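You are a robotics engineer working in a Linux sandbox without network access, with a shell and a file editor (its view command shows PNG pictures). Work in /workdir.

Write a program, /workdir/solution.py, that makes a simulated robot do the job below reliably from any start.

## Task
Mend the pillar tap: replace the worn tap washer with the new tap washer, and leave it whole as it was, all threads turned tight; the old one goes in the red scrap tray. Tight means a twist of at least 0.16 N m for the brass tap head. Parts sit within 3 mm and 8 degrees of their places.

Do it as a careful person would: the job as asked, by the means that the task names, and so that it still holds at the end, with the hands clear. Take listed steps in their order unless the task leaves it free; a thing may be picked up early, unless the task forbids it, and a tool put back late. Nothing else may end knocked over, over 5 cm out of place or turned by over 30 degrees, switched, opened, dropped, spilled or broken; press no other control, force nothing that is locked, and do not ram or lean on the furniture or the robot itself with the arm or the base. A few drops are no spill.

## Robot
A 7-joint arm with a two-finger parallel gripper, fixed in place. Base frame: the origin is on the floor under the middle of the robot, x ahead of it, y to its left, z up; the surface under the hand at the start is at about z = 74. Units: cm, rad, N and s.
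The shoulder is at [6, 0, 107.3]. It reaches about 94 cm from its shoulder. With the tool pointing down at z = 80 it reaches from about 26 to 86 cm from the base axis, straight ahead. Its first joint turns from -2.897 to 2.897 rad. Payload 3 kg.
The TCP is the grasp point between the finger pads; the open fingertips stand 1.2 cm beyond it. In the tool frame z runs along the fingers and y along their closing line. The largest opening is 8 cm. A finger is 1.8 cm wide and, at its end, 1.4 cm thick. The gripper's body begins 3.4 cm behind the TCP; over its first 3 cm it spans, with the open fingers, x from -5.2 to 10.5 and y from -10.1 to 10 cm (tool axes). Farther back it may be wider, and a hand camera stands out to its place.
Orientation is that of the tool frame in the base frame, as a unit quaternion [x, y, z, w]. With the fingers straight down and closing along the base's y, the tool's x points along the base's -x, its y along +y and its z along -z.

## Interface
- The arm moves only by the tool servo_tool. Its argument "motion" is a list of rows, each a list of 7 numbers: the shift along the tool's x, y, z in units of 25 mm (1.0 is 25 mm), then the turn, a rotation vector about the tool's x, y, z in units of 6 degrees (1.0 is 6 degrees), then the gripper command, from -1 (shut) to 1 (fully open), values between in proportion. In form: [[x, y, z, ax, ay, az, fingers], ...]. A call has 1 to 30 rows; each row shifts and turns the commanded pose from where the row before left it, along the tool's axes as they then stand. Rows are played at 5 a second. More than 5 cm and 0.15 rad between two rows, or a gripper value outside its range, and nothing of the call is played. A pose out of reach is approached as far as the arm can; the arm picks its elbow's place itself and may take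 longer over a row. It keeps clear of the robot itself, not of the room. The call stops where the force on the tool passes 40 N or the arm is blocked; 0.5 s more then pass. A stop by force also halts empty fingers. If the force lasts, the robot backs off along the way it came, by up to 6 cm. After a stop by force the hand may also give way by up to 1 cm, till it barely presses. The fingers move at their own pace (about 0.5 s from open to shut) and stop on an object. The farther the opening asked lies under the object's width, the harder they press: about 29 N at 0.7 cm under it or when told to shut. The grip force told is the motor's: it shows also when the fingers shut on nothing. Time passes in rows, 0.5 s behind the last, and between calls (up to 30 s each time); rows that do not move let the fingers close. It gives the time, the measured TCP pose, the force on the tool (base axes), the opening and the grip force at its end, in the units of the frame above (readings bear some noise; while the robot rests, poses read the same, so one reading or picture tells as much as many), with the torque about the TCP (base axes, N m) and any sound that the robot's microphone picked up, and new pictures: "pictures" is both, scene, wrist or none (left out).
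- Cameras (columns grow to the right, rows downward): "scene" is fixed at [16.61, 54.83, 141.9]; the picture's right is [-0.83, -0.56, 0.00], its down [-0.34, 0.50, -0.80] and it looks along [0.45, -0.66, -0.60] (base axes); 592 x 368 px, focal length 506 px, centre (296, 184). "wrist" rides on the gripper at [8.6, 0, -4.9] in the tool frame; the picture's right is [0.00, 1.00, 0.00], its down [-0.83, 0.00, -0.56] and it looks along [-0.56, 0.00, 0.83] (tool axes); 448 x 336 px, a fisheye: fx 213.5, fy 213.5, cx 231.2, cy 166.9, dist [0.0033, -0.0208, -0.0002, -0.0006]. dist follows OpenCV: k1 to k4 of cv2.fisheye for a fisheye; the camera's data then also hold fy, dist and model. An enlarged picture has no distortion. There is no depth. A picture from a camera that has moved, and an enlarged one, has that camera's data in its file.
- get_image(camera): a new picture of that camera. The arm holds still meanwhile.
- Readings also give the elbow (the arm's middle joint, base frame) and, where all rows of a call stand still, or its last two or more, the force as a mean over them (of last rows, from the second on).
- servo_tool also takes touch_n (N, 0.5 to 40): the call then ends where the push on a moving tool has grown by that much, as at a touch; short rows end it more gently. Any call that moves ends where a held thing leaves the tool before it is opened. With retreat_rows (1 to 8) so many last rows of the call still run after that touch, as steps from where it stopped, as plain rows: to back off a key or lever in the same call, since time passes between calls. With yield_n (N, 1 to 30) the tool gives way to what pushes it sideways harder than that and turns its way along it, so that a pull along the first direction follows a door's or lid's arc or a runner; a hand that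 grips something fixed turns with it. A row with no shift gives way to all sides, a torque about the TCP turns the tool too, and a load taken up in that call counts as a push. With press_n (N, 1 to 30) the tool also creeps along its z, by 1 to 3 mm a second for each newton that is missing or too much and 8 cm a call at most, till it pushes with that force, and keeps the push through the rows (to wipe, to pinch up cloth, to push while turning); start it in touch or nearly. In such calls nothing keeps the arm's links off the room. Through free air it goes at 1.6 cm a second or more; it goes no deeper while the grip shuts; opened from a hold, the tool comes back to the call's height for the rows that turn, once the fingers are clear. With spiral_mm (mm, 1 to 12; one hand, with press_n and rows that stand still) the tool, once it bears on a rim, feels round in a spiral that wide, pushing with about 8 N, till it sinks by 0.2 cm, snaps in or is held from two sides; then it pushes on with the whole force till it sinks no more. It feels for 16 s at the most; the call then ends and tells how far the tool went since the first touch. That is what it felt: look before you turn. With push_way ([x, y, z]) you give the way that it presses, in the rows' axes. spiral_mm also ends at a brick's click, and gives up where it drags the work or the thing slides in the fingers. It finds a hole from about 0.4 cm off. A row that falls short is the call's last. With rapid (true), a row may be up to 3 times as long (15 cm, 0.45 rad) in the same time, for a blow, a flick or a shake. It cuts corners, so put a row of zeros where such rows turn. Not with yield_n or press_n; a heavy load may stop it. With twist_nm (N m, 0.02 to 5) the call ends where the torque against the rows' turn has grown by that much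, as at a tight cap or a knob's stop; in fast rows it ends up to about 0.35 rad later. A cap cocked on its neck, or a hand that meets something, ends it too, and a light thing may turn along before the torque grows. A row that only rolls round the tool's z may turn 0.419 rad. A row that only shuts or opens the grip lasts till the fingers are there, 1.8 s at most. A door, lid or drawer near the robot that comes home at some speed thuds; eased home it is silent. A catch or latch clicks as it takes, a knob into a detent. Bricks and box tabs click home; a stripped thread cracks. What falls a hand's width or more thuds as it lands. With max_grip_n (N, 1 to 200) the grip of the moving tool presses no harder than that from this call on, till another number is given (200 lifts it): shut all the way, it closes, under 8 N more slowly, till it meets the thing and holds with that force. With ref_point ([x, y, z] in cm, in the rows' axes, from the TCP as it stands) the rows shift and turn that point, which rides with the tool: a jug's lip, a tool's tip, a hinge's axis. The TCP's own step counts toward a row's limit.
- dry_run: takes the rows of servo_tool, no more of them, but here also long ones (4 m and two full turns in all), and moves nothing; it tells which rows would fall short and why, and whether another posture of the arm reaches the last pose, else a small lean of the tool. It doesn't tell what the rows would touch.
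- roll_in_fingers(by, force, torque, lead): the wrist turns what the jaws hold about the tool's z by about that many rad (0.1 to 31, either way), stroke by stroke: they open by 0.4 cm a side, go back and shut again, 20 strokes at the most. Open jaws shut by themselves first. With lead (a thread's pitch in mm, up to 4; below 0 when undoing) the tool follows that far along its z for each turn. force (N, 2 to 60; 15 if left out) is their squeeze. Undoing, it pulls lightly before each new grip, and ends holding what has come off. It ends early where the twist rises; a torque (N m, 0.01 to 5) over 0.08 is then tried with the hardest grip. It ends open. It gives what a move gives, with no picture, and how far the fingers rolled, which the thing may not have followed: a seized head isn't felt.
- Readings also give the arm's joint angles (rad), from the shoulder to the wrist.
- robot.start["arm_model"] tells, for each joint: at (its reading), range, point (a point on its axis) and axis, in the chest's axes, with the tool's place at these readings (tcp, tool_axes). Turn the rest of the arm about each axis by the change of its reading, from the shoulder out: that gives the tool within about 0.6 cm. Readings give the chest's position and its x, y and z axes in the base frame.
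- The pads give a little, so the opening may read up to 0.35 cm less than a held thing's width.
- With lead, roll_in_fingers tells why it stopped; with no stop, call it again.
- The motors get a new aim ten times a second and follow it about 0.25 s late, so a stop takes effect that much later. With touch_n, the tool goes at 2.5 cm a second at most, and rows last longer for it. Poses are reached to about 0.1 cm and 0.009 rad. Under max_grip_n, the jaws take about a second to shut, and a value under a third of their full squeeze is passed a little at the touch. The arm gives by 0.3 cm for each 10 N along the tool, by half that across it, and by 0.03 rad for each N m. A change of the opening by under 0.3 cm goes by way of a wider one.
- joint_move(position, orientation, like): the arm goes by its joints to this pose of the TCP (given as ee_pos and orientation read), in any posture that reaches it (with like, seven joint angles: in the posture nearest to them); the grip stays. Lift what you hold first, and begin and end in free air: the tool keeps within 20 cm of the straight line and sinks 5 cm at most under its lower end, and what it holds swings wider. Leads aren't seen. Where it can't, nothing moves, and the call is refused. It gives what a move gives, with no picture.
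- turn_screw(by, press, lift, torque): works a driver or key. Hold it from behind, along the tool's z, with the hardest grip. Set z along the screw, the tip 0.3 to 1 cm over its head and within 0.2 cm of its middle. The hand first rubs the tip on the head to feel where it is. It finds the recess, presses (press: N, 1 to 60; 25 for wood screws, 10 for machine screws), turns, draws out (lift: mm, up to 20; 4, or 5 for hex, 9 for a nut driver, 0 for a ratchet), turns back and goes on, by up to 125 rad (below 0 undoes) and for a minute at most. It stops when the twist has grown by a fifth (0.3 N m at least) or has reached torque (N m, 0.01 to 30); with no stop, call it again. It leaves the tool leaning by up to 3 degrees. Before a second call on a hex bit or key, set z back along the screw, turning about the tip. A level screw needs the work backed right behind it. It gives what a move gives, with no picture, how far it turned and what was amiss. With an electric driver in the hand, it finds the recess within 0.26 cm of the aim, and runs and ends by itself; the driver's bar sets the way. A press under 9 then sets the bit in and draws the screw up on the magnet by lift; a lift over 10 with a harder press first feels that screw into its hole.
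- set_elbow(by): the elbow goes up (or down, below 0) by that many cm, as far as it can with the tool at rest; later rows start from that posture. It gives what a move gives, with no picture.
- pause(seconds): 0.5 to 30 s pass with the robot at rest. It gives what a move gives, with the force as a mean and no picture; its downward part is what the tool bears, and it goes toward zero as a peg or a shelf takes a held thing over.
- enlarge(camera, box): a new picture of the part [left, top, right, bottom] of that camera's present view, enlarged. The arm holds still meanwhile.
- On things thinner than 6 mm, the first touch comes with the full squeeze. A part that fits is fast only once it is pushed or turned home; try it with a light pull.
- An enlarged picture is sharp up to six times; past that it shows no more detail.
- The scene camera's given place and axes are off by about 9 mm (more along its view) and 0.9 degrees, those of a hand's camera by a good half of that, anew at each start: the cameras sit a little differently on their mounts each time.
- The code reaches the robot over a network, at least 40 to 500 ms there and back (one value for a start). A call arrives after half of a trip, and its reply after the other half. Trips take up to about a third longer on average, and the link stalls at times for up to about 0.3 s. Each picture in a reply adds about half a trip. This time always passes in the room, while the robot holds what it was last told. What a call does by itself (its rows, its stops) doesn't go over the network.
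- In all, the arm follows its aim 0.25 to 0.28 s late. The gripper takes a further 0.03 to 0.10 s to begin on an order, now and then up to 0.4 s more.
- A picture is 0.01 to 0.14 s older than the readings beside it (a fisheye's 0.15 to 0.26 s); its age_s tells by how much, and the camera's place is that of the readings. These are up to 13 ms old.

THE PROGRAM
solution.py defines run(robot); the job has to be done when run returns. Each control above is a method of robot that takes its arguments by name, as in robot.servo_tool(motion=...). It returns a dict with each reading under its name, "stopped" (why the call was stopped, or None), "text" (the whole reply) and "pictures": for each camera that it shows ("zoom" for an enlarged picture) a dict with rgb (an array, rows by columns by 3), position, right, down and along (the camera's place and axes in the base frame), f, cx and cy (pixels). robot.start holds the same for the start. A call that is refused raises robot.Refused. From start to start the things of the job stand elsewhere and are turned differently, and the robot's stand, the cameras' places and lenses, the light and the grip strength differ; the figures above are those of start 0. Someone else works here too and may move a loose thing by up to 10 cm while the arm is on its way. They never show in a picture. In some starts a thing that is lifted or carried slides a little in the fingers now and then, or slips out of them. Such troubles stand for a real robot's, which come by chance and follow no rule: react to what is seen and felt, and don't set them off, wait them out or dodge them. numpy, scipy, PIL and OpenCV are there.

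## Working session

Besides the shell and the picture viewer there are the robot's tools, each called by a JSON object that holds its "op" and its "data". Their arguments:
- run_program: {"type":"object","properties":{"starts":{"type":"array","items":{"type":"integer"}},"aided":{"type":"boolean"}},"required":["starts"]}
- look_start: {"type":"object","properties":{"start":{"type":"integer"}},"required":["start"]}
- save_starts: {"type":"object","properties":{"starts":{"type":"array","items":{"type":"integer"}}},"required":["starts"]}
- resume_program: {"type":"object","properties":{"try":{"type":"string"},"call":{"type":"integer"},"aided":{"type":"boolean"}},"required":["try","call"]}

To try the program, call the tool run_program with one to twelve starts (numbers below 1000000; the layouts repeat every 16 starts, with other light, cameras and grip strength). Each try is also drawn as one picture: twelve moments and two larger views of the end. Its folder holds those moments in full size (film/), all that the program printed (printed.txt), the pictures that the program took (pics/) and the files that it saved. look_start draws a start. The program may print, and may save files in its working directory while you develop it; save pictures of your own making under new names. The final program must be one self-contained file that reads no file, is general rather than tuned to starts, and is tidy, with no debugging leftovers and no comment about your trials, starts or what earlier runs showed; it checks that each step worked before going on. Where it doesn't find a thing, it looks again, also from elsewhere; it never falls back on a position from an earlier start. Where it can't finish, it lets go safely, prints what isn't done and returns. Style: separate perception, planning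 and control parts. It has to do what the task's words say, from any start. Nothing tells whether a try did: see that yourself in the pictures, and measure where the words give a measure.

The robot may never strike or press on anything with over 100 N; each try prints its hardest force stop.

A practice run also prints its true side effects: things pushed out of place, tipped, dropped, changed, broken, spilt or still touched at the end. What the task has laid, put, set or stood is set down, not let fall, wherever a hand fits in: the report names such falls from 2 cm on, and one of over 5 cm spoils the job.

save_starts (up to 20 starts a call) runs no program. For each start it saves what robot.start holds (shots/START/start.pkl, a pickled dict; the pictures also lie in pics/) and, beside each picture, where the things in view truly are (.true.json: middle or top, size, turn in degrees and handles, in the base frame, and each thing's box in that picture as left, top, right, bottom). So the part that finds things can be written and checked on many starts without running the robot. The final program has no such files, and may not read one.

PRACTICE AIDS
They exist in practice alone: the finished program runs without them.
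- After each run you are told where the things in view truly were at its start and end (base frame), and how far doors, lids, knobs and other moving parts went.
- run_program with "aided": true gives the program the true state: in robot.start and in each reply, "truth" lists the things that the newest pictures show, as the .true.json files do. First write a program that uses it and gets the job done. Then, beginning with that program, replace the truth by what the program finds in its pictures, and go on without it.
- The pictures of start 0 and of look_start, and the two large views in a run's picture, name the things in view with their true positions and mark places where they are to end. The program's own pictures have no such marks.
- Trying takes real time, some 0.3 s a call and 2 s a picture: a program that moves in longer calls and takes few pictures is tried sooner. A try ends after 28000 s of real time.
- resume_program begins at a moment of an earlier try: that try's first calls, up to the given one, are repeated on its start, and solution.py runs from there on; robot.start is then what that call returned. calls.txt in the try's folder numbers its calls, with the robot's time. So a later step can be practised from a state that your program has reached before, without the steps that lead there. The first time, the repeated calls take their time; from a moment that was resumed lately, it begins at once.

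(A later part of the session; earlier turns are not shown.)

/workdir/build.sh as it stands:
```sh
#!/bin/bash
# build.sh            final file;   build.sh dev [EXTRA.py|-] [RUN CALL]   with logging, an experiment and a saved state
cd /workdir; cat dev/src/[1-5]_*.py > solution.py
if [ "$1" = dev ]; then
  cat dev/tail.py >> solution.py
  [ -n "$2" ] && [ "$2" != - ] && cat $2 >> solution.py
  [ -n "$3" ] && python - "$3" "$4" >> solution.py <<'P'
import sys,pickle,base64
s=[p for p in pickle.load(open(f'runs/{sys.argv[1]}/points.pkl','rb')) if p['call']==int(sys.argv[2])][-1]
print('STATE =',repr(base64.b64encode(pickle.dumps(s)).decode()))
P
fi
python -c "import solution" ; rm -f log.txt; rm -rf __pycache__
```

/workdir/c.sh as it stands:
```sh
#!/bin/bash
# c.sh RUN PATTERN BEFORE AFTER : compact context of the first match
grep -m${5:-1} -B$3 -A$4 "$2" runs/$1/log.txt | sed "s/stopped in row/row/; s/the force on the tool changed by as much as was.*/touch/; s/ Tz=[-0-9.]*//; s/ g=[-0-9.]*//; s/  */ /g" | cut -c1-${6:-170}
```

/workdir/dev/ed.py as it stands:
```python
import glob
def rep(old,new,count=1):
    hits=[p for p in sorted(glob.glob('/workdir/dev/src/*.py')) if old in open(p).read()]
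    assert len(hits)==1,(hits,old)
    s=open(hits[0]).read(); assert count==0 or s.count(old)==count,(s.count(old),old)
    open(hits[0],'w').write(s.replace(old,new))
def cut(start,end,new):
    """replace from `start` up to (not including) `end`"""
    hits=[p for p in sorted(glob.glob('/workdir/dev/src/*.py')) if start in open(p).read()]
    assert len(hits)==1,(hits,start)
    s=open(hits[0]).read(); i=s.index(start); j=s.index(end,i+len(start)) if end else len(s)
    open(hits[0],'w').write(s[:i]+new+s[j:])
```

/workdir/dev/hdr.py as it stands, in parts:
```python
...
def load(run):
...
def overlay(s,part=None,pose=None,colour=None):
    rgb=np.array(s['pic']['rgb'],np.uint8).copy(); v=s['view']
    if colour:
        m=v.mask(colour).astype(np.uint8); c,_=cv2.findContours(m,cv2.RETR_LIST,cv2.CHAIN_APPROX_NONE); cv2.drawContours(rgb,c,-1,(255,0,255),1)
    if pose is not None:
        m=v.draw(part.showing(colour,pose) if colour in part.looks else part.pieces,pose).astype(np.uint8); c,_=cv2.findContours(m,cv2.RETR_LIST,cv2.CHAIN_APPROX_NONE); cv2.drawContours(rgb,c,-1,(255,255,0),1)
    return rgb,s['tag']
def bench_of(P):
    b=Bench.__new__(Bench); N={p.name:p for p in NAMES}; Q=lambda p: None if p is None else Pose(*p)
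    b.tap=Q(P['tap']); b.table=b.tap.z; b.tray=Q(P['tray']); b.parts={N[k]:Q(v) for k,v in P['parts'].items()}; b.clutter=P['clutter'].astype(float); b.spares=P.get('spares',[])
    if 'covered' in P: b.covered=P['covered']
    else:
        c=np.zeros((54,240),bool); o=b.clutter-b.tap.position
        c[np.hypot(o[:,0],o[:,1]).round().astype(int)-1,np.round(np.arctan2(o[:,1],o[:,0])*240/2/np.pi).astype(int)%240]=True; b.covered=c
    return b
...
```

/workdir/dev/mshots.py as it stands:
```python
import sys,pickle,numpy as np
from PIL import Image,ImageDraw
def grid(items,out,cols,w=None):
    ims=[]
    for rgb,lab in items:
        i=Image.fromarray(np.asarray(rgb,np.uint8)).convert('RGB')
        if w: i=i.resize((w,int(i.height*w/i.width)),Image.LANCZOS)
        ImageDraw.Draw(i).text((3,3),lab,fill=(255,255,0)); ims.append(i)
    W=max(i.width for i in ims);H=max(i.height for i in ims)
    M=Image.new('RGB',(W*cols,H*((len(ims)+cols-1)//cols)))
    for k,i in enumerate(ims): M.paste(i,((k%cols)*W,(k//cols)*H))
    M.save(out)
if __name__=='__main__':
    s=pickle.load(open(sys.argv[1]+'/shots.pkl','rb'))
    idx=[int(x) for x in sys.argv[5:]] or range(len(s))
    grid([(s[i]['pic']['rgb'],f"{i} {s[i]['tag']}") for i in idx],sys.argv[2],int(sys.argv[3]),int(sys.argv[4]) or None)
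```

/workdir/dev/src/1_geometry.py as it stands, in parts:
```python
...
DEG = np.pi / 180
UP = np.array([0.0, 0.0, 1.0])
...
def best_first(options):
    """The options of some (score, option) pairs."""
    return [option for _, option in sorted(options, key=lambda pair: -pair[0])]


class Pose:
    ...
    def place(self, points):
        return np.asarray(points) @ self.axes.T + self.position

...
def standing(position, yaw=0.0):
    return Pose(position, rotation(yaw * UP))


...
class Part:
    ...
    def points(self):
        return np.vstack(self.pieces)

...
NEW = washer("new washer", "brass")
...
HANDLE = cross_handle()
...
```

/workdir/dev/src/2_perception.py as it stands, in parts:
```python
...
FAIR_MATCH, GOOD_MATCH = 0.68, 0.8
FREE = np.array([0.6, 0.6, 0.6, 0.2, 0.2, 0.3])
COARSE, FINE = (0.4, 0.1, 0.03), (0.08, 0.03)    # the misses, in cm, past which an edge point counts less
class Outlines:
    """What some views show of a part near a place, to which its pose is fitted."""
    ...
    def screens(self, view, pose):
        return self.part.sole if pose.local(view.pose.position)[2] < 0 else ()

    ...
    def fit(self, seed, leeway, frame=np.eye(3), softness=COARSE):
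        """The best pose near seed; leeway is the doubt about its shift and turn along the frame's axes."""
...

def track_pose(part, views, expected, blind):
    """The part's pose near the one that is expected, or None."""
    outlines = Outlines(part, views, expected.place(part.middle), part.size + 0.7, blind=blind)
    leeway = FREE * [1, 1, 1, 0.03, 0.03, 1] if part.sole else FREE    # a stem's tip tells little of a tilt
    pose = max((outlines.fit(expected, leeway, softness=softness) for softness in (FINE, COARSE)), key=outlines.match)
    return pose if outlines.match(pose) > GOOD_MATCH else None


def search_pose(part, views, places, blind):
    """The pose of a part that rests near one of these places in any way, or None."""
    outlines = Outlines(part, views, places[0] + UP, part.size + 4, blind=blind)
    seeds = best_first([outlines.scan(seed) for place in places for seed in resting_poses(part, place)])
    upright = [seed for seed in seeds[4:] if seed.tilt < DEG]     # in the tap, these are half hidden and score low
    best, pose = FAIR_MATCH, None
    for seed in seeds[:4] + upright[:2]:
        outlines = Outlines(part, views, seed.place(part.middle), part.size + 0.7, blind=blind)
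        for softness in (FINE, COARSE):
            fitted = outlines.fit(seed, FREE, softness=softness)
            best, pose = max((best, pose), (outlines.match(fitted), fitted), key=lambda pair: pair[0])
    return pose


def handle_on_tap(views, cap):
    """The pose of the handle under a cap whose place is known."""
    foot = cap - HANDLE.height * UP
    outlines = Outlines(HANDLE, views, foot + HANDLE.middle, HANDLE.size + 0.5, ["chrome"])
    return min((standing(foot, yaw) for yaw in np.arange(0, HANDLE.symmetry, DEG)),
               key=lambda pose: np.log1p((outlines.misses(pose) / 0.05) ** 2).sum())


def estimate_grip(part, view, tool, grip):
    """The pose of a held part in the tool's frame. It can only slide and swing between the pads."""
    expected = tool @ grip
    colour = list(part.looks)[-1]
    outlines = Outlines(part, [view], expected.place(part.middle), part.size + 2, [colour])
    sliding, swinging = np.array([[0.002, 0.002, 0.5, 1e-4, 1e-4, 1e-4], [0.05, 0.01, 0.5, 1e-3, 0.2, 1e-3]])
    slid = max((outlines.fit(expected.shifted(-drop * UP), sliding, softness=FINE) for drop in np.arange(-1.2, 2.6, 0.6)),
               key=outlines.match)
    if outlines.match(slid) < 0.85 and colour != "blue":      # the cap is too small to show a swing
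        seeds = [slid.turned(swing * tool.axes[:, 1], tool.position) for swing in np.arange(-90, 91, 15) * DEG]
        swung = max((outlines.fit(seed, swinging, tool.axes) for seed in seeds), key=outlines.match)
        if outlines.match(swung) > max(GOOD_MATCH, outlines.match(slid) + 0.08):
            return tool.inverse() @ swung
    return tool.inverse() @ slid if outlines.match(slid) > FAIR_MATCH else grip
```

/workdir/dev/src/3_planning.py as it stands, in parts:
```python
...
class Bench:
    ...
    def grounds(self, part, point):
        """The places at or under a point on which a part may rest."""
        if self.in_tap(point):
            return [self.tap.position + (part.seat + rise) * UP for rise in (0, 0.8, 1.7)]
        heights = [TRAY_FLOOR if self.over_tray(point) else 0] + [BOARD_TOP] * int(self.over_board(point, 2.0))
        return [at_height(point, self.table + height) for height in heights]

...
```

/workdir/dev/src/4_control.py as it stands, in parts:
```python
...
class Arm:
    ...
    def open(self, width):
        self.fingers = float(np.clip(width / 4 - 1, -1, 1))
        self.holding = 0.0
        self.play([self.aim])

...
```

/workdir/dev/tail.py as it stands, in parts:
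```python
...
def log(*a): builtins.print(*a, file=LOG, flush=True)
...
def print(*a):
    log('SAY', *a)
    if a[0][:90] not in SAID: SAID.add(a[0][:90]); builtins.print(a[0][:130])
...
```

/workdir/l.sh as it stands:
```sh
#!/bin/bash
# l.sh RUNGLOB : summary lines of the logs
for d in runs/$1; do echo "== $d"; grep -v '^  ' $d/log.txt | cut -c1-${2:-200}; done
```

```bash
cd /workdir && python - <<'E'
import sys; sys.path.insert(0,'dev')
from ed import *
cut('def track_pose(','def search_pose(','''def best_fit(outlines, seed):
    """The match and the pose of the better of a fine and a coarse fit."""
    stem_up = outlines.part.sole and seed.tilt < 15 * DEG       # a stem's tip tells little of a tilt
    leeway = FREE * [1, 1, 1, 0.03, 0.03, 1] if stem_up else FREE
    poses = [outlines.fit(seed, leeway, softness=softness) for softness in (FINE, COARSE)]
    return max(((outlines.match(pose), pose) for pose in poses), key=lambda pair: pair[0])


def track_pose(part, views, expected, blind):
    """The part's pose near the one that is expected, or None."""
    match, pose = best_fit(Outlines(part, views, expected.place(part.middle), part.size + 0.7, blind=blind), expected)
    return pose if match > GOOD_MATCH else None


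''')
cut('''    best, pose = FAIR_MATCH, None
''','def handle_on_tap','''    fits = [best_fit(Outlines(part, views, seed.place(part.middle), part.size + 0.7, blind=blind), seed)
            for seed in seeds[:4] + upright[:2]]
    return best_first([(FAIR_MATCH, None), *fits])[0]


''')
rep('''        if outlines.match(swung) > max(GOOD_MATCH, outlines.match(slid) + 0.08):
''','''        swing = Rotation.from_matrix(swung.axes @ slid.axes.T).magnitude()
        if swing > 5 * DEG and outlines.match(swung) > max(GOOD_MATCH, outlines.match(slid) + 0.08):
''')
E
python - <<'E'
exec(open('/workdir/dev/hdr.py').read())
S,P=load('030_start30'); b=bench_of(P)
V={s['call']:s['view'] for s in S}
near=b.tap.position+(NEW.seat+1.7)*UP
blind=b.screens(NEW,near)
for pair in ((324,327),(281,284),(314,317)):
    views=[V[c] for c in pair]
    p=search_pose(NEW,views,b.grounds(NEW,near),blind); print('search',p and (p.position-b.tap.position,p.tilt/DEG))
E
grep -h "^EST" runs/028_start*/log.txt runs/030_start*/log.txt | grep -v None | sed 's/at call.*match=//' | awk '{k=$1" "$2; m=$(NF-1); if(!(k in lo)||m<lo[k])lo[k]=m; n[k]++; if(m<0.85)c[k]++} END{for(k in n)print k,n[k],lo[k],c[k]+0}' | sort;  grep -h "^ESTt.*None" runs/028_start*/log.txt runs/030_start*/log.txt | grep -v "match=0.0"; grep -h "still" runs/028_start*/log.txt runs/030_start*/log.txt | grep "^  still" | awk '{print $2}' | sort -n | head -20 | tr '\n' ' '
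```

```text
search (array([-0.01, -0.14,  7.2 ]), np.float64(0.07026671068332394))
search (array([-0.03, -0.13,  7.21]), np.float64(0.012380442226880888))
search (array([-0.03, -0.14,  7.23]), np.float64(0.007801757377998959))
ESTs handle 10 0.83 1
ESTs new 2 0.94 0
ESTs tap 11 0.91 0
ESTt handle 90 0.83 2
ESTt new 72 0.91 0
ESTt tap 89 0.89 0
ESTt worn 68 0.83 1
ESTt new washer at call 317 None  match=0.50 0.2s
0.00 0.24 0.35 0.57 0.60 0.62 0.66 0.73 0.74 0.75 0.77 0.77 0.78 0.79 0.80 0.81 0.82 0.82 0.82 0.83 
```

```bash
cd /workdir && bash build.sh dev
```

```text
(no output)
```

{"op": "run_program", "data": {"starts": [30,40,41,42,43,44,45,46,47,48,49,50], "aided": true}}

```text
start 30: the program ran to its end; ended at 715 s after 558 calls; force stops 0; side effects: none; picture: runs/031_start30/film.png
truly, at the start (base frame, cm): new tap washer middle [30.6, 48.6, 75.7], turned -93.0 degrees; brass tap head middle [47.9, 53.6, 85.1], turned -45.0 degrees; cross handle middle [47.9, 53.6, 88.2], turned -45.0 degrees; scrap tray top [55.2, 37.4, 74.4], turned -80.0 degrees; red seal middle [65.3, 22.1, 74.6], turned -45.0 degrees; black sealing ring middle [72.7, 16.1, 75.2], turned -45.0 degrees; seal rest middle [72.7, 16.1, 74.5], turned -45.0 degrees
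truly, at the end (base frame, cm): brass tap head middle [47.9, 53.6, 85.1], turned 74.0 degrees; cross handle middle [47.9, 53.6, 88.2], turned -45.0 degrees; worn tap washer middle [55.3, 37.6, 76.1], turned -44.0 degrees; scrap tray top [55.2, 37.5, 74.4], turned -80.0 degrees; red scrap tray middle [55.2, 37.5, 74.9], turned -80.0 degrees; trap body middle [72.6, 30.9, 77.6], turned 45.0 degrees; red seal middle [65.3, 22.1, 74.6], turned -45.0 degrees; black sealing ring middle [72.7, 16.1, 75.2], turned -45.0 degrees; seal rest middle [72.7, 16.1, 74.5], turned -45.0 degrees; trap bottom middle [79.8, 23.2, 76.6], turned -45.0 degrees
While trying to take the handle off: the part slipped out of the fingers
While trying to put the new washer in: the part slipped out of the fingers
While trying to screw the head in tight: the part slipped out of the fingers
The tap is mended.

start 40: the program ran to its end; ended at 1457 s after 1080 calls; force stops 0; side effects: none; picture: runs/031_start40/film.png
truly, at the start (base frame, cm): new tap washer middle [41.3, 54.6, 75.7], turned 171.0 degrees; brass tap head middle [51.5, 50.1, 85.1], turned -45.0 degrees; cross handle middle [51.5, 50.1, 88.2], turned -45.0 degrees; scrap tray top [49.2, 35.3, 74.4], turned -40.0 degrees; red scrap tray middle [49.2, 35.3, 74.9], turned -40.0 degrees
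truly, at the end (base frame, cm): brass tap head middle [51.5, 50.1, 85.1], turned -46.0 degrees; cross handle middle [51.5, 50.1, 88.2], turned 135.0 degrees; worn tap washer middle [49.2, 35.3, 76.1], turned -55.0 degrees; scrap tray top [49.2, 35.3, 74.4], turned -40.0 degrees; tap leaflet middle [64.2, 60.4, 87.3], turned -50.0 degrees; red scrap tray middle [49.2, 35.3, 74.9], turned -40.0 degrees
While trying to take the handle off: the part slipped out of the fingers
While trying to put the new washer in: the part slipped out of the fingers
While trying to put the new washer in: the new washer has moved
While trying to push the handle on: the handle has moved
While trying to push the handle on: the handle isn't in its place
While trying to push the handle on: the fingers met something on their way to the handle
Not done: push the handle on; see that the worn washer is still in the tray

start 41: the program ran to its end; ended at 733 s after 416 calls; force stops 0; side effects: none; picture: runs/031_start41/film.png
truly, at the start (base frame, cm): new tap washer middle [27.9, 49.4, 75.7], turned 52.0 degrees; brass tap head middle [47.9, 53.6, 85.1], turned -45.0 degrees; cross handle middle [47.9, 53.6, 88.2], turned -45.0 degrees; scrap tray top [47.5, 36.7, 74.4], turned -63.0 degrees
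truly, at the end (base frame, cm): brass tap head middle [47.9, 53.6, 85.1], turned -46.0 degrees; cross handle middle [47.9, 53.6, 88.2], turned -45.0 degrees; worn tap washer middle [47.6, 36.8, 76.1], turned -54.0 degrees; scrap tray top [47.6, 36.7, 74.4], turned -63.0 degrees; red scrap tray middle [47.6, 36.7, 74.9], turned -63.0 degrees; trap body middle [72.6, 30.9, 77.6], turned 45.0 degrees; red seal middle [65.3, 22.1, 74.6], turned -45.0 degrees; tap leaflet middle [70.3, 65.0, 87.3], turned -43.0 degrees
The tap is mended.

start 42: the program ran to its end; ended at 568 s after 434 calls; force stops 0; side effects: none; picture: runs/031_start42/film.png
truly, at the start (base frame, cm): new tap washer middle [34.7, 62.3, 75.7], turned -127.0 degrees; brass tap head middle [51.5, 57.1, 85.1], turned -45.0 degrees; cross handle middle [51.5, 57.1, 88.2], turned -45.0 degrees; scrap tray top [54.0, 39.6, 74.4], turned -64.0 degrees
truly, at the end (base frame, cm): brass tap head middle [51.5, 57.1, 85.1], turned -45.0 degrees; cross handle middle [51.5, 57.1, 88.2], turned -45.0 degrees; worn tap washer middle [53.9, 39.7, 76.1], turned -56.0 degrees; scrap tray top [54.1, 39.7, 74.4], turned -64.0 degrees; red scrap tray middle [54.1, 39.7, 74.9], turned -64.0 degrees; trap body middle [76.2, 34.5, 77.6], turned 45.0 degrees; red seal middle [68.8, 25.7, 74.6], turned -45.0 degrees; black sealing ring middle [76.2, 19.7, 75.2], turned -45.0 degrees; tap leaflet middle [64.6, 73.1, 87.3], turned -51.0 degrees; seal rest middle [76.2, 19.7, 74.5], turned -45.0 degrees; trap bottom middle [83.3, 26.7, 76.6], turned -45.0 degrees
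While trying to put the new washer in: the new washer has moved
The tap is mended.

start 43: the program ran to its end; ended at 748 s after 540 calls; force stops 0; side effects: none; picture: runs/031_start43/film.png
truly, at the start (base frame, cm): new tap washer middle [25.8, 68.1, 75.7], turned 27.0 degrees; brass tap head middle [47.9, 60.7, 85.1], turned -45.0 degrees; cross handle middle [47.9, 60.7, 88.2], turned -45.0 degrees; scrap tray top [54.4, 40.1, 74.4], turned -54.0 degrees
truly, at the end (base frame, cm): brass tap head middle [47.9, 60.7, 85.1], turned -46.0 degrees; cross handle middle [47.9, 60.7, 88.2], turned -45.0 degrees; worn tap washer middle [54.5, 40.0, 76.1], turned -58.0 degrees; scrap tray top [54.4, 40.1, 74.4], turned -54.0 degrees; red scrap tray middle [54.4, 40.1, 74.9], turned -54.0 degrees; trap body middle [72.6, 38.0, 77.6], turned 45.0 degrees; red seal middle [65.3, 29.2, 74.6], turned -45.0 degrees; black sealing ring middle [72.7, 23.2, 75.2], turned -45.0 degrees; seal rest middle [72.7, 23.2, 74.5], turned -45.0 degrees; trap bottom middle [79.8, 30.3, 76.6], turned -45.0 degrees
While trying to put the new washer in: the new washer has moved
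While trying to screw the head in tight: the tap head doesn't go into its place
While trying to push the handle on: the part slipped out of the fingers
The tap is mended.

start 44: the program ran to its end; ended at 593 s after 436 calls; force stops 0; side effects: none; picture: runs/031_start44/film.png
truly, at the start (base frame, cm): new tap washer middle [49.5, 66.8, 75.7], turned 49.0 degrees; brass tap head middle [51.5, 57.1, 85.1], turned -45.0 degrees; cross handle middle [51.5, 57.1, 88.2], turned -45.0 degrees; scrap tray top [64.0, 42.4, 74.4], turned -31.0 degrees
truly, at the end (base frame, cm): brass tap head middle [51.5, 57.1, 85.1], turned -45.0 degrees; cross handle middle [51.5, 57.1, 88.2], turned -45.0 degrees; worn tap washer middle [63.8, 42.4, 76.1], turned -14.0 degrees; scrap tray top [64.0, 42.5, 74.4], turned -31.0 degrees; red scrap tray middle [64.0, 42.5, 74.9], turned -31.0 degrees; trap body middle [76.2, 34.5, 77.6], turned 45.0 degrees; red seal middle [68.8, 25.7, 74.6], turned -45.0 degrees; trap bottom middle [83.3, 26.7, 76.6], turned -45.0 degrees; tap leaflet middle [65.0, 72.4, 87.3], turned -44.0 degrees; black sealing ring middle [76.2, 19.7, 75.2], turned -45.0 degrees; seal rest middle [76.2, 19.7, 74.5], turned -45.0 degrees
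The tap is mended.

start 45: the program ran to its end; ended at 660 s after 443 calls; force stops 0; side effects: none; picture: runs/031_start45/film.png
truly, at the start (base frame, cm): new tap washer middle [43.8, 53.2, 75.7], turned -37.0 degrees; brass tap head middle [44.4, 64.2, 85.1], turned -45.0 degrees; cross handle middle [44.4, 64.2, 88.2], turned -45.0 degrees; scrap tray top [49.7, 44.7, 74.4], turned -62.0 degrees
truly, at the end (base frame, cm): brass tap head middle [44.4, 64.2, 85.1], turned -44.0 degrees; cross handle middle [44.4, 64.2, 88.2], turned -45.0 degrees; worn tap washer middle [49.8, 44.6, 76.1], turned -58.0 degrees; scrap tray top [49.9, 44.5, 74.4], turned -62.0 degrees; red scrap tray middle [49.9, 44.5, 74.9], turned -62.0 degrees; trap body middle [69.1, 41.5, 77.6], turned 45.0 degrees; red seal middle [61.7, 32.7, 74.6], turned -45.0 degrees; black sealing ring middle [69.2, 26.7, 75.2], turned -45.0 degrees; seal rest middle [69.2, 26.7, 74.5], turned -45.0 degrees; trap bottom middle [76.2, 33.8, 76.6], turned -45.0 degrees; tap leaflet middle [57.6, 81.2, 87.3], turned -33.0 degrees
While trying to put the new washer in: the part slipped out of the fingers
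The tap is mended.

start 46: the program ran to its end; ended at 737 s after 553 calls; force stops 0; side effects: none; picture: runs/031_start46/film.png
truly, at the start (base frame, cm): new tap washer middle [30.6, 48.6, 75.7], turned -93.0 degrees; brass tap head middle [47.9, 53.6, 85.1], turned -45.0 degrees; cross handle middle [47.9, 53.6, 88.2], turned -45.0 degrees; scrap tray top [55.2, 37.4, 74.4], turned -80.0 degrees
truly, at the end (base frame, cm): brass tap head middle [47.9, 53.6, 85.1], turned -106.0 degrees; cross handle middle [47.9, 53.6, 88.2], turned -45.0 degrees; worn tap washer middle [55.3, 37.6, 76.1], turned -54.0 degrees; scrap tray top [55.2, 37.4, 74.4], turned -80.0 degrees; red scrap tray middle [55.2, 37.4, 74.9], turned -80.0 degrees; trap body middle [72.6, 30.9, 77.6], turned 45.0 degrees; red seal middle [65.3, 22.1, 74.6], turned -45.0 degrees; black sealing ring middle [72.7, 16.1, 75.2], turned -45.0 degrees; seal rest middle [72.7, 16.1, 74.5], turned -45.0 degrees; trap bottom middle [79.8, 23.2, 76.6], turned -45.0 degrees
While trying to take the head out: the part slipped out of the fingers
While trying to put the new washer in: the part slipped out of the fingers
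While trying to screw the head in tight: the part slid in the fingers
The tap is mended.

start 47: the program ran to its end; ended at 571 s after 440 calls; force stops 0; side effects: none; picture: runs/031_start47/film.png
truly, at the start (base frame, cm): new tap washer middle [41.9, 67.2, 75.7], turned -18.0 degrees; brass tap head middle [47.9, 53.6, 85.1], turned -45.0 degrees; cross handle middle [47.9, 53.6, 88.2], turned -45.0 degrees; scrap tray top [63.0, 45.6, 74.4], turned -35.0 degrees
truly, at the end (base frame, cm): brass tap head middle [47.9, 53.6, 85.1], turned -45.0 degrees; cross handle middle [47.9, 53.6, 88.2], turned -45.0 degrees; worn tap washer middle [63.1, 45.5, 76.1], turned -87.0 degrees; scrap tray top [63.0, 45.6, 74.4], turned -35.0 degrees; tap leaflet middle [72.2, 61.9, 87.3], turned -45.0 degrees; red scrap tray middle [63.0, 45.6, 74.9], turned -35.0 degrees; trap body middle [72.6, 30.9, 77.6], turned 45.0 degrees; red seal middle [65.3, 22.1, 74.6], turned -45.0 degrees; trap bottom middle [79.8, 23.2, 76.6], turned -45.0 degrees; black sealing ring middle [72.7, 16.1, 75.2], turned -45.0 degrees
While trying to push the handle on: the handle has moved
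The tap is mended.

start 48: the program ran to its end; ended at 543 s after 408 calls; force stops 0; side effects: none; picture: runs/031_start48/film.png
truly, at the start (base frame, cm): new tap washer middle [49.8, 14.9, 75.7], turned 68.0 degrees; brass tap head middle [66.8, 9.0, 85.1], turned -90.0 degrees; cross handle middle [66.8, 9.0, 88.2], turned -90.0 degrees; scrap tray top [53.3, 2.9, 74.4], turned -118.0 degrees
truly, at the end (base frame, cm): brass tap head middle [66.8, 9.0, 85.1], turned -89.0 degrees; cross handle middle [66.8, 9.0, 88.2], turned -90.0 degrees; worn tap washer middle [53.3, 3.0, 76.1], turned -101.0 degrees; scrap tray top [53.3, 2.9, 74.4], turned -118.0 degrees; red scrap tray middle [53.3, 2.9, 74.9], turned -118.0 degrees; trap body middle [68.2, -24.5, 77.6], turned 0.0 degrees; red seal middle [56.8, -25.5, 74.6], turned -90.0 degrees; tap leaflet middle [88.3, 1.7, 87.3], turned -78.0 degrees
The tap is mended.

start 49: the program ran to its end; ended at 1853 s after 1100 calls; force stops 0; side effects: spare tap handle on the floor; picture: runs/031_start49/film.png
truly, at the start (base frame, cm): new tap washer middle [62.8, 23.5, 75.7], turned -51.0 degrees; brass tap head middle [66.8, 14.0, 85.1], turned -90.0 degrees; cross handle middle [66.8, 14.0, 88.2], turned -90.0 degrees; scrap tray top [61.9, -5.3, 74.4], turned -117.0 degrees
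truly, at the end (base frame, cm): brass tap head middle [66.8, 14.0, 85.1], turned 151.0 degrees; tap leaflet middle [86.8, 4.2, 87.3], turned -86.0 degrees; red scrap tray middle [61.9, -5.3, 74.9], turned -117.0 degrees
While trying to take the handle off: the part slipped out of the fingers
While trying to screw the head in tight: the part slipped out of the fingers
While trying to push the handle on: the handle isn't in sight
LLS[0] > MAXCALLS: raise RuntimeError('too many calls')
                            ^^^^^^^^^^^^^^^^^^^^^^^^^^^^^^^^^^^^
RuntimeEr

start 50: the program ran to its end; ended at 953 s after 643 calls; force stops 0; side effects: none; picture: runs/031_start50/film.png
truly, at the start (base frame, cm): new tap washer middle [33.6, 54.4, 75.7], turned -133.0 degrees; brass tap head middle [51.5, 50.1, 85.1], turned -45.0 degrees; cross handle middle [51.5, 50.1, 88.2], turned -45.0 degrees; scrap tray top [57.6, 33.7, 74.4], turned -53.0 degrees; red scrap tray middle [57.6, 33.7, 74.9], turned -53.0 degrees
truly, at the end (base frame, cm): brass tap head middle [51.5, 50.1, 85.1], turned -45.0 degrees; cross handle middle [51.5, 50.1, 88.2], turned 135.0 degrees; worn tap washer middle [57.6, 33.6, 76.1], turned -59.0 degrees; scrap tray top [57.6, 33.7, 74.4], turned -53.0 degrees; red scrap tray middle [57.6, 33.7, 74.9], turned -53.0 degrees; trap body middle [76.2, 27.4, 77.6], turned 45.0 degrees; red seal middle [68.8, 18.6, 74.6], turned -45.0 degrees; black sealing ring middle [76.2, 12.6, 75.2], turned -45.0 degrees; trap bottom middle [83.3, 19.7, 76.6], turned -45.0 degrees; seal rest middle [76.2, 12.6, 74.5], turned -45.0 degrees; tap leaflet middle [62.7, 72.2, 87.3], turned -48.0 degrees
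While trying to push the handle on: the part slipped out of the fingers
While trying to push the handle on: the handle can't be stood up
The tap is mended.
```

```bash
cd /workdir && bash l.sh 031_start49 170 | sed -n 2,60p
```

```text
CAL 10 [-0.26  0.91 -0.61] [ 0.53 -0.24  0.15] cap [66.79 14.07 89.2 ] true [66.8, 14.0, 88.2] misfit 0.022
STEP take the handle off POINT call=57 t=57.7
ESTt handle at call 64 [66.68 14.08 87.31] err=[-0.06  0.07  0.06] tilt=3.3/0 dyaw=0.3 match=0.94 0.6s
SAY While trying to take the handle off: the part slipped out of the fingers
STEP take the handle off POINT call=78 t=87.8
ESTs handle at call 89 None  match=0.49 5.3s
ESTs handle at call 95 None  match=0.55 6.1s
ESTs handle at call 101 None  match=0.52 5.2s
ESTs handle at call 107 None  match=0.00 0.6s
ESTs handle at call 118 None  match=0.48 4.5s
ESTs handle at call 125 None  match=0.14 4.0s
ESTs handle at call 135 None  match=0.45 4.1s
ESTs handle at call 146 None  match=0.53 4.6s
ESTs handle at call 156 None  match=0.48 4.1s
ESTs handle at call 164 None  match=0.34 4.1s
ESTs handle at call 174 None  match=0.45 5.0s
ESTs handle at call 184 None  match=0.55 5.6s
ESTs handle at call 190 None  match=0.52 5.4s
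ESTs handle at call 198 [25.98 -6.9  74.62] err=[ 14.77 -37.83  74.1 ] tilt=59.1/0 dyaw=27.0 match=0.77 4.2s
STEP take the head out POINT call=198 t=326.7
ESTt tap head at call 205 [66.77 14.1  82.12] err=[-0.03  0.09  0.12] tilt=0.3/0 dyaw=1.9 match=0.96 0.5s
GRIP tap head at call 268 shift=[-0.    0.   -0.04] swing=[ 0. -0. -0.] new err=[-0.03 -0.04  0.14] tilt=0.4/0 dyaw=-0.4 old err=[-0.03 -0.05  0.1 ] tilt=0.4/0 dyaw=-0.4 
ESTt tap head at call 282 [50.74 14.07 74.07] err=[-0.06  0.15  0.07] tilt=0.3/0 dyaw=-1.5 match=0.98 0.4s
STEP put the worn washer in the scrap tray POINT call=282 t=460.6
ESTt worn washer at call 289 [66.79 14.09 81.28] err=[-0.01  0.09  0.08] tilt=0.0/0 dyaw=-1.4 match=0.95 0.3s
GRIP worn washer at call 311 shift=[-0.   0.  -0.1] swing=[-0. -0.  0.] new err=[0.07 0.06 0.12] tilt=0.1/0 dyaw=1.1 old err=[0.07 0.06 0.03] tilt=0.1/0 dyaw=1.1 match=0.
ESTt worn washer at call 325 [62.06 -5.08 74.51] err=[-0.03  0.11  0.11] tilt=0.3/0 dyaw=1.9 match=0.92 0.2s
STEP put the new washer in POINT call=325 t=519.4
ESTt new washer at call 331 [62.85 23.61 74.09] err=[0.04 0.1  0.09] tilt=0.3/0 dyaw=-1.0 match=0.94 0.3s
GRIP new washer at call 354 shift=[ 0.   0.  -0.1] swing=[-0. -0. -0.] new err=[-0.04 -0.04  0.38] tilt=0.4/0 dyaw=-0.2 old err=[-0.04 -0.04  0.29] tilt=0.4/0 dyaw=-0.2 m
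ESTt new washer at call 370 [66.75 13.98 81.28] err=[0.04 0.07 0.08] tilt=0.4/0 dyaw=-5.3 match=0.97 0.2s
STEP screw the head in tight POINT call=370 t=603.0
ESTt tap head at call 377 [50.76 14.06 74.09] err=[-0.04  0.15  0.09] tilt=0.3/0 dyaw=-0.5 match=0.97 0.4s
ESTt new washer at call 384 [66.74 13.97 81.27] err=[0.04 0.07 0.07] tilt=0.1/0 dyaw=-3.9 match=0.96 0.2s
SAY While trying to screw the head in tight: the part slipped out of the fingers
STEP screw the head in tight POINT call=401 t=642.8
ESTs tap head at call 412 [50.04 14.5  74.06] err=[0.01 0.09 0.06] tilt=0.5/0 dyaw=0.2 match=0.97 3.8s
ESTt new washer at call 419 [66.72 13.96 81.29] err=[0.02 0.06 0.09] tilt=0.0/0 dyaw=-2.9 match=0.97 0.2s
SAY While trying to screw the head in tight: the part slipped out of the fingers
STEP screw the head in tight POINT call=438 t=692.5
ESTs tap head at call 449 [54.95  7.86 76.2 ] err=[-0.06  0.08 -0.02] tilt=105.3/103 dyaw=-2.5 match=0.93 4.1s
ESTt new washer at call 456 [66.74 13.96 81.3 ] err=[0.04 0.06 0.1 ] tilt=0.0/0 dyaw=-4.9 match=0.97 0.2s
PINCH tap head at [-0.62  0.25  4.17] angles [ 68.15 -34.     0.  ] then [ 0.06 72.5 ]
SAY While trying to screw the head in tight: the part slipped out of the fingers
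STEP screw the head in tight POINT call=473 t=742.3
ESTs tap head at call 484 [57.26  7.72 76.1 ] err=[ 0.06  0.16 -0.08] tilt=104.5/103 dyaw=12.6 match=0.86 4.8s
ESTt new washer at call 491 [66.74 13.96 81.28] err=[0.04 0.06 0.08] tilt=0.0/0 dyaw=-4.2 match=0.98 0.2s
GRAB open 5.6 tap head at [ 0.07 -0.24  2.05] angles [ 15. -15.  -0.] then [  2.01 -17.5 ]
ESTs tap head at call 529 [50.25  5.11 76.18] err=[-0.03  0.17  0.01] tilt=104.4/103 dyaw=10.3 match=0.94 7.3s
PINCH tap head at [-0.55 -0.29  4.19] angles [79.95 40.    0.  ] then [  0.85 -47.5 ]
GRIP tap head at call 550 shift=[-0.03  0.   -0.03] swing=[ 0. -0. -0.] new err=[-0.04  0.    0.18] tilt=17.5/15 dyaw=2.6 old err=[-0.04  0.    0.14] tilt=17.5/15 dyaw=2.
ESTs tap head at call 566 [50.78  9.36 74.09] err=[-0.05  0.06  0.09] tilt=0.5/0 dyaw=1.5 match=0.97 3.3s
GRIP tap head at call 589 shift=[-0.    0.   -0.04] swing=[-0. -0. -0.] new err=[ 0.04 -0.04  0.08] tilt=0.0/0 dyaw=0.5 old err=[ 0.04 -0.04  0.03] tilt=0.0/0 dyaw=0.5 ma
ESTt tap head at call 658 [66.83 14.1  82.09] err=[0.01 0.09 0.09] tilt=0.4/0 dyaw=2.6 match=0.95 0.4s
STEP push the handle on POINT call=658 t=1018.9
ESTt handle at call 665 None  match=0.00 0.8s
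ESTs handle at call 665 None  match=0.49 4.1s
ESTs handle at call 674 None  match=0.29 3.8s
ESTs handle at call 681 None  match=0.46 3.5s
```

```bash
cd /workdir && bash l.sh 031_start40 170 | awk '/STEP push/{f=1} f' | head -32; bash c.sh 031_start40 "met something" 8 3
```

```text
STEP push the handle on POINT call=597 t=792.3
ESTt handle at call 605 [46.72 61.56 74.07] err=[0.03 0.06 0.02] tilt=0.4/0 dyaw=0.2 match=0.94 0.5s
GRAB open 7.0 handle at [0.   0.   1.65] angles [ 15. -34.   0.] then [  0.02 -32.5 ]
SAY While trying to push the handle on: the handle has moved
STEP push the handle on POINT call=618 t=818.0
ESTt handle at call 627 [46.78 61.55 74.01] err=[ 0.08  0.06 -0.04] tilt=0.5/0 dyaw=0.1 match=0.95 0.4s
GRAB open 7.0 handle at [0.   0.   1.68] angles [ 15. -34.   0.] then [  0.02 -32.5 ]
ESTs handle at call 659 [37.58 60.12 74.04] err=[-0.01  0.04 -0.01] tilt=1.1/0 dyaw=-0.1 match=0.89 4.4s
GRIP handle at call 679 shift=[0. 0. 0.] swing=[0. 0. 0.] new err=[ 0.01 -0.02 -0.  ] tilt=0.0/2 dyaw=0.0 old err=[ 0.01 -0.02 -0.  ] tilt=0.0/2 dyaw=0.0 match=0.62 0.5s
ESTt handle at call 692 [51.48 49.97 87.3 ] err=[ 0.   -0.05  0.05] tilt=4.9/0 dyaw=-12.4 match=0.86 0.6s
SAY While trying to push the handle on: the handle isn't in its place
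STEP push the handle on POINT call=692 t=918.0
ESTt handle at call 699 [51.44 49.99 87.26] err=[-0.01 -0.04  0.  ] tilt=4.8/0 dyaw=-10.3 match=0.90 0.6s
GRIP handle at call 716 shift=[-0.  0.  0.] swing=[ 0.  0. -0.] new err=[-0.03 -0.04  0.04] tilt=0.0/0 dyaw=-0.1 old err=[-0.03 -0.04  0.04] tilt=0.0/0 dyaw=-0.1 match=0.
ESTt handle at call 729 [51.45 49.94 87.32] err=[-0.01 -0.08  0.06] tilt=5.2/0 dyaw=-24.1 match=0.86 0.9s
SAY While trying to push the handle on: the handle isn't in its place
STEP push the handle on POINT call=729 t=966.1
ESTt handle at call 736 [51.42 49.98 87.26] err=[-0.03 -0.05  0.01] tilt=4.7/0 dyaw=-24.0 match=0.86 0.6s
SAY While trying to push the handle on: the fingers met something on their way to the handle
STEP push the handle on POINT call=743 t=981.9
ESTt handle at call 751 [51.47 49.97 87.28] err=[-0.01 -0.06  0.03] tilt=4.7/0 dyaw=-26.2 match=0.84 0.5s
SAY While trying to push the handle on: the fingers met something on their way to the handle
STEP push the handle on POINT call=759 t=1002.9
ESTt handle at call 767 [51.44 49.99 87.28] err=[-0.02 -0.04  0.02] tilt=4.8/0 dyaw=-25.5 match=0.85 0.6s
SAY While trying to push the handle on: the fingers met something on their way to the handle
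STEP push the handle on POINT call=774 t=1020.5
ESTt handle at call 782 [51.48 49.95 87.3 ] err=[ 0.   -0.07  0.05] tilt=5.0/0 dyaw=-23.6 match=0.86 0.6s
PINCH handle at [1.48 1.48 1.35] angles [21.38  0.    0.  ] then [0. 0.]
SAY While trying to push the handle on: the fingers met something on their way to the handle
STEP push the handle on POINT call=789 t=1040.8
ESTt handle at call 797 [51.5  49.99 87.28] err=[ 0.02 -0.03  0.03] tilt=4.6/0 dyaw=-25.5 match=0.84 0.6s
PINCH handle at [-1.48  1.48  1.35] angles [109.51   0.     0.  ] then [0. 0.]
ESTt handle at call 736 [51.42 49.98 87.26] err=[-0.03 -0.05 0.01] tilt=4.7/0 dyaw=-24.0 match=0.86 0.6s
 737 dry every row is in reach
 738 n=2 p=[51.46 50.11 92.69] a=[66.2 0.3 -0.1] F=[-0.6, 0.6, 0.3] w=7.98 
 739 n=1 p=[51.47 50.07 92.59] a=[66.3 0.3 -0.1] F=[-0.4, 0.0, 0.0] w=7.98 
 740 n=1 p=[51.47 50.07 92.58] a=[66.3 0.3 -0.1] F=[-0.7, -0.6, -0.1] w=4.41 
 741 n=3 p=[51.45 50.14 91.16] a=[66.3 0.3 -0.1] F=[0.2, -0.3, -0.3] w=4.41 
 742 n=6 {'touch_n': 5} p=[51.37 50.11 90.16] a=[66.4 0.3 -0.1] F=[0.4, 0.3, 0.6] w=4.41 row 4: touch
 743 n=3 p=[51.43 50.09 92.47] a=[66.3 0.3 -0.1] F=[0.1, -0.3, -0.4] w=4.41 
SAY While trying to push the handle on: the fingers met something on their way to the handle
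STEP push the handle on POINT call=743 t=981.9
 744 n=1 p=[51.44 50.1 92.69] a=[66.3 0.3 -0.1] F=[-0.1, -0.4, 1.0] w=4.41 
 745 n=2 p=[50.99 48.18 92.66] a=[74.3 0. 0. ] F=[0.1, -0.3, -0.3] w=4.41 
```

```bash
cd /workdir && cat > dev/slips.py <<'E'
import glob,re,sys,pickle,numpy as np
np.set_printoptions(precision=1,suppress=True)
for d in sorted(sum((glob.glob(f'runs/{r}_start*') for r in sys.argv[1:]),[])):
    L=open(d+'/log.txt').read().split('\n')
    try: tap=pickle.load(open(d+'/points.pkl','rb'))[-1]['tap']
    except Exception: continue
    loc=lambda p:(np.array(p)-tap[0])@tap[1]
    for i,l in enumerate(L):
        if l.startswith('SAY') and 'slipped' in l:
            mv=[x for x in L[max(0,i-8):i] if ' p=[' in x][-2:]
            P=[np.array(re.search(r'p=\[(.*?)\]',x)[1].split(),float) for x in mv]
            nx=next((x for x in L[i:] if x.startswith('EST') and 'None' not in x),'')
            m=re.search(r'EST. (.*?) at call \d+ \[(.*?)\].*tilt=(\S+)',nx)
            print(d[5:],l[20:34],loc(P[0]),'->',loc(P[1]),'stop' if 'left the' in mv[-1] else '    ','|',m and (m[1],str(loc(np.array(m[2].split(),float))),m[3]))
E
python dev/slips.py 021 028 030 031
```

```text
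021_start1 take the head  [ 0.   0.  17.9] -> [-20.1   2.2  17.8]      | None
021_start4 take the handl [-0.  -0.1 19.8] -> [-16.9   0.2  19.7] stop | None
021_start8 take the handl [ 0.  -0.  18.2] -> [ 0.  -0.  19.7] stop | None
028_start18 take the handl [-0.1 -0.1 17.7] -> [ -1.7 -15.6  17.8]      | None
028_start22 push the handl [ -4.4 -23.    3. ] -> [ -4.6 -22.8   5.7] stop | ('handle', '[ -4.3 -22.8  -0.1]', '0.9/0')
028_start24 push the handl [ -6.8 -15.7   3.1] -> [ -6.7 -15.7  16.3] stop | ('handle', '[ -6.6 -15.9  -0. ]', '1.4/0')
030_start30 screw the head [-16.6  -5.8   4.6] -> [-16.7  -5.9  15.9] stop | ('tap head', '[-15.9  -1.4   2. ]', '103.4/103')
030_start32 take the head  [-0.1  0.  15.8] -> [19.9 -4.1 16. ] stop | ('tap head', '[13.5 -6.1  2. ]', '102.3/103')
030_start34 take the handl [-0.  -0.2 17.9] -> [ -1.2 -15.7  17.8] stop | ('handle', '[ -9.1 -10.6   1.7]', '178.9/180')
030_start39 take the head  [ 0.1  0.  15.9] -> [22.  -6.2 16. ]      | ('tap head', '[19.2 -3.9  2.2]', '106.6/103')
030_start39 screw the head [ 24.6 -20.8   4.6] -> [ 24.8 -20.9  16. ] stop | ('tap head', '[ 24.8 -20.4  -0. ]', '0.3/0')
030_start39 push the handl [-18.1  -5.9   1.6] -> [-18.   -6.1   3.1]      | ('handle', '[-17.8  -6.2   0. ]', '1.6/0')
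030_start39 push the handl [-17.9  -6.2   3. ] -> [-17.8  -6.   14.5] stop | ('handle', '[-23.3  -5.1  -0. ]', '1.3/0')
031_start30 take the handl [  4.4 -15.4  17.6] -> [  4.4 -15.3   8.4]      | ('handle', '[  3.5 -15.1   0. ]', '1.0/0')
031_start30 put the new wa [ -8.4 -16.   14.5] -> [-0.5 -1.2 14.5] stop | ('new washer', '[ -2.4 -12.8   1.3]', '107.9/105')
031_start30 screw the head [-16.6  -5.7   4.7] -> [-16.7  -5.7  16.2] stop | ('tap head', '[-16.5  -5.6  -0. ]', '0.5/0')
031_start40 take the handl [ 0.  -0.  17.7] -> [ -6.8 -15.8  17.8] stop | ('handle', '[-11.5   4.5  -0. ]', '0.6/0')
031_start40 put the new wa [-15.8  -4.4   3.2] -> [-15.8  -4.5   3.4] stop | ('new washer', '[-14.8  -5.5   1.3]', '107.5/104')
031_start40 put the new wa [-19.6 -19.8   4.9] -> [-19.5 -19.8  14.7] stop | ('new washer', '[-12.9 -18.    1.3]', '108.0/105')
031_start40 put the new wa [-15.6 -18.4  10. ] -> [-19.7 -19.2  10. ] stop | ('new washer', '[-19.  -18.1   1.4]', '110.4/105')
031_start43 push the handl [  1.8 -15.6   1.6] -> [  1.8 -15.5   3.2]      | ('handle', '[  2.  -15.3   0. ]', '0.8/0')
031_start43 push the handl [  2.  -15.2   3.1] -> [  2.  -15.3  18.4]      | ('handle', '[ 17.9 -18.9   0. ]', '0.4/0')
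031_start45 put the new wa [ 7.6 -8.2  4.8] -> [ 7.5 -7.9 14.8] stop | ('new washer', '[ 10.7 -10.6   0. ]', '0.2/0')
031_start46 take the head  [-0.   0.  15.7] -> [-10.3  -3.1  15.8] stop | ('tap head', '[-25.1  -3.5   2. ]', '103.4/103')
031_start46 put the new wa [ -9.  -15.6   3.4] -> [ -9.  -15.7   4.8] stop | ('new washer', '[ -9.2 -15.7  -0. ]', '0.4/0')
031_start46 put the new wa [ -9.1 -15.7   4.7] -> [ -9.1 -15.7  14.7] stop | ('new washer', '[  1.8 -12.1   0. ]', '0.4/0')
031_start49 take the handl [  0.4 -16.1  17.9] -> [  0.4 -16.1   8.7]      | ('handle', '[ 22.4 -40.    0.5]', '59.1/0')
031_start49 screw the head [  0.6 -16.    4.6] -> [  0.7 -16.2  16.3]      | ('tap head', '[  0.2 -16.8  -0. ]', '0.5/0')
031_start49 screw the head [  0.1 -16.9  16.2] -> [ 0.2 -0.3 16.1] stop | ('tap head', '[  6.6 -11.6   2.1]', '105.3/103')
031_start49 screw the head [ 10.5 -13.2   3.3] -> [ 10.4 -13.   11.3]      | ('tap head', '[ 6.7 -9.3  2. ]', '104.5/103')
031_start50 push the handl [ -1.1 -15.6   3.2] -> [ -1.1 -15.7  18.3]      | ('handle', '[ -7.6 -15.2   1.8]', '179.1/180')
```

```bash
cd /workdir && python - <<'E'
exec(open('dev/hdr.py').read())
S,P=load('031_start40'); b=bench_of(P)
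ims=[]
for s in S:
    if s['call'] in (61,64,689,692,696,699,726,729) or (s['call'] in range(615,619)):
        t=s['K']['cross handle']; pose=standing(np.array(t['centre'])-0.95*UP,(t['yaw']+45)*DEG)
        ims.append(overlay(s,HANDLE,pose,'chrome'))
grid(ims,'/tmp/a.png',4,330)
E
```

```text
(no output)
```

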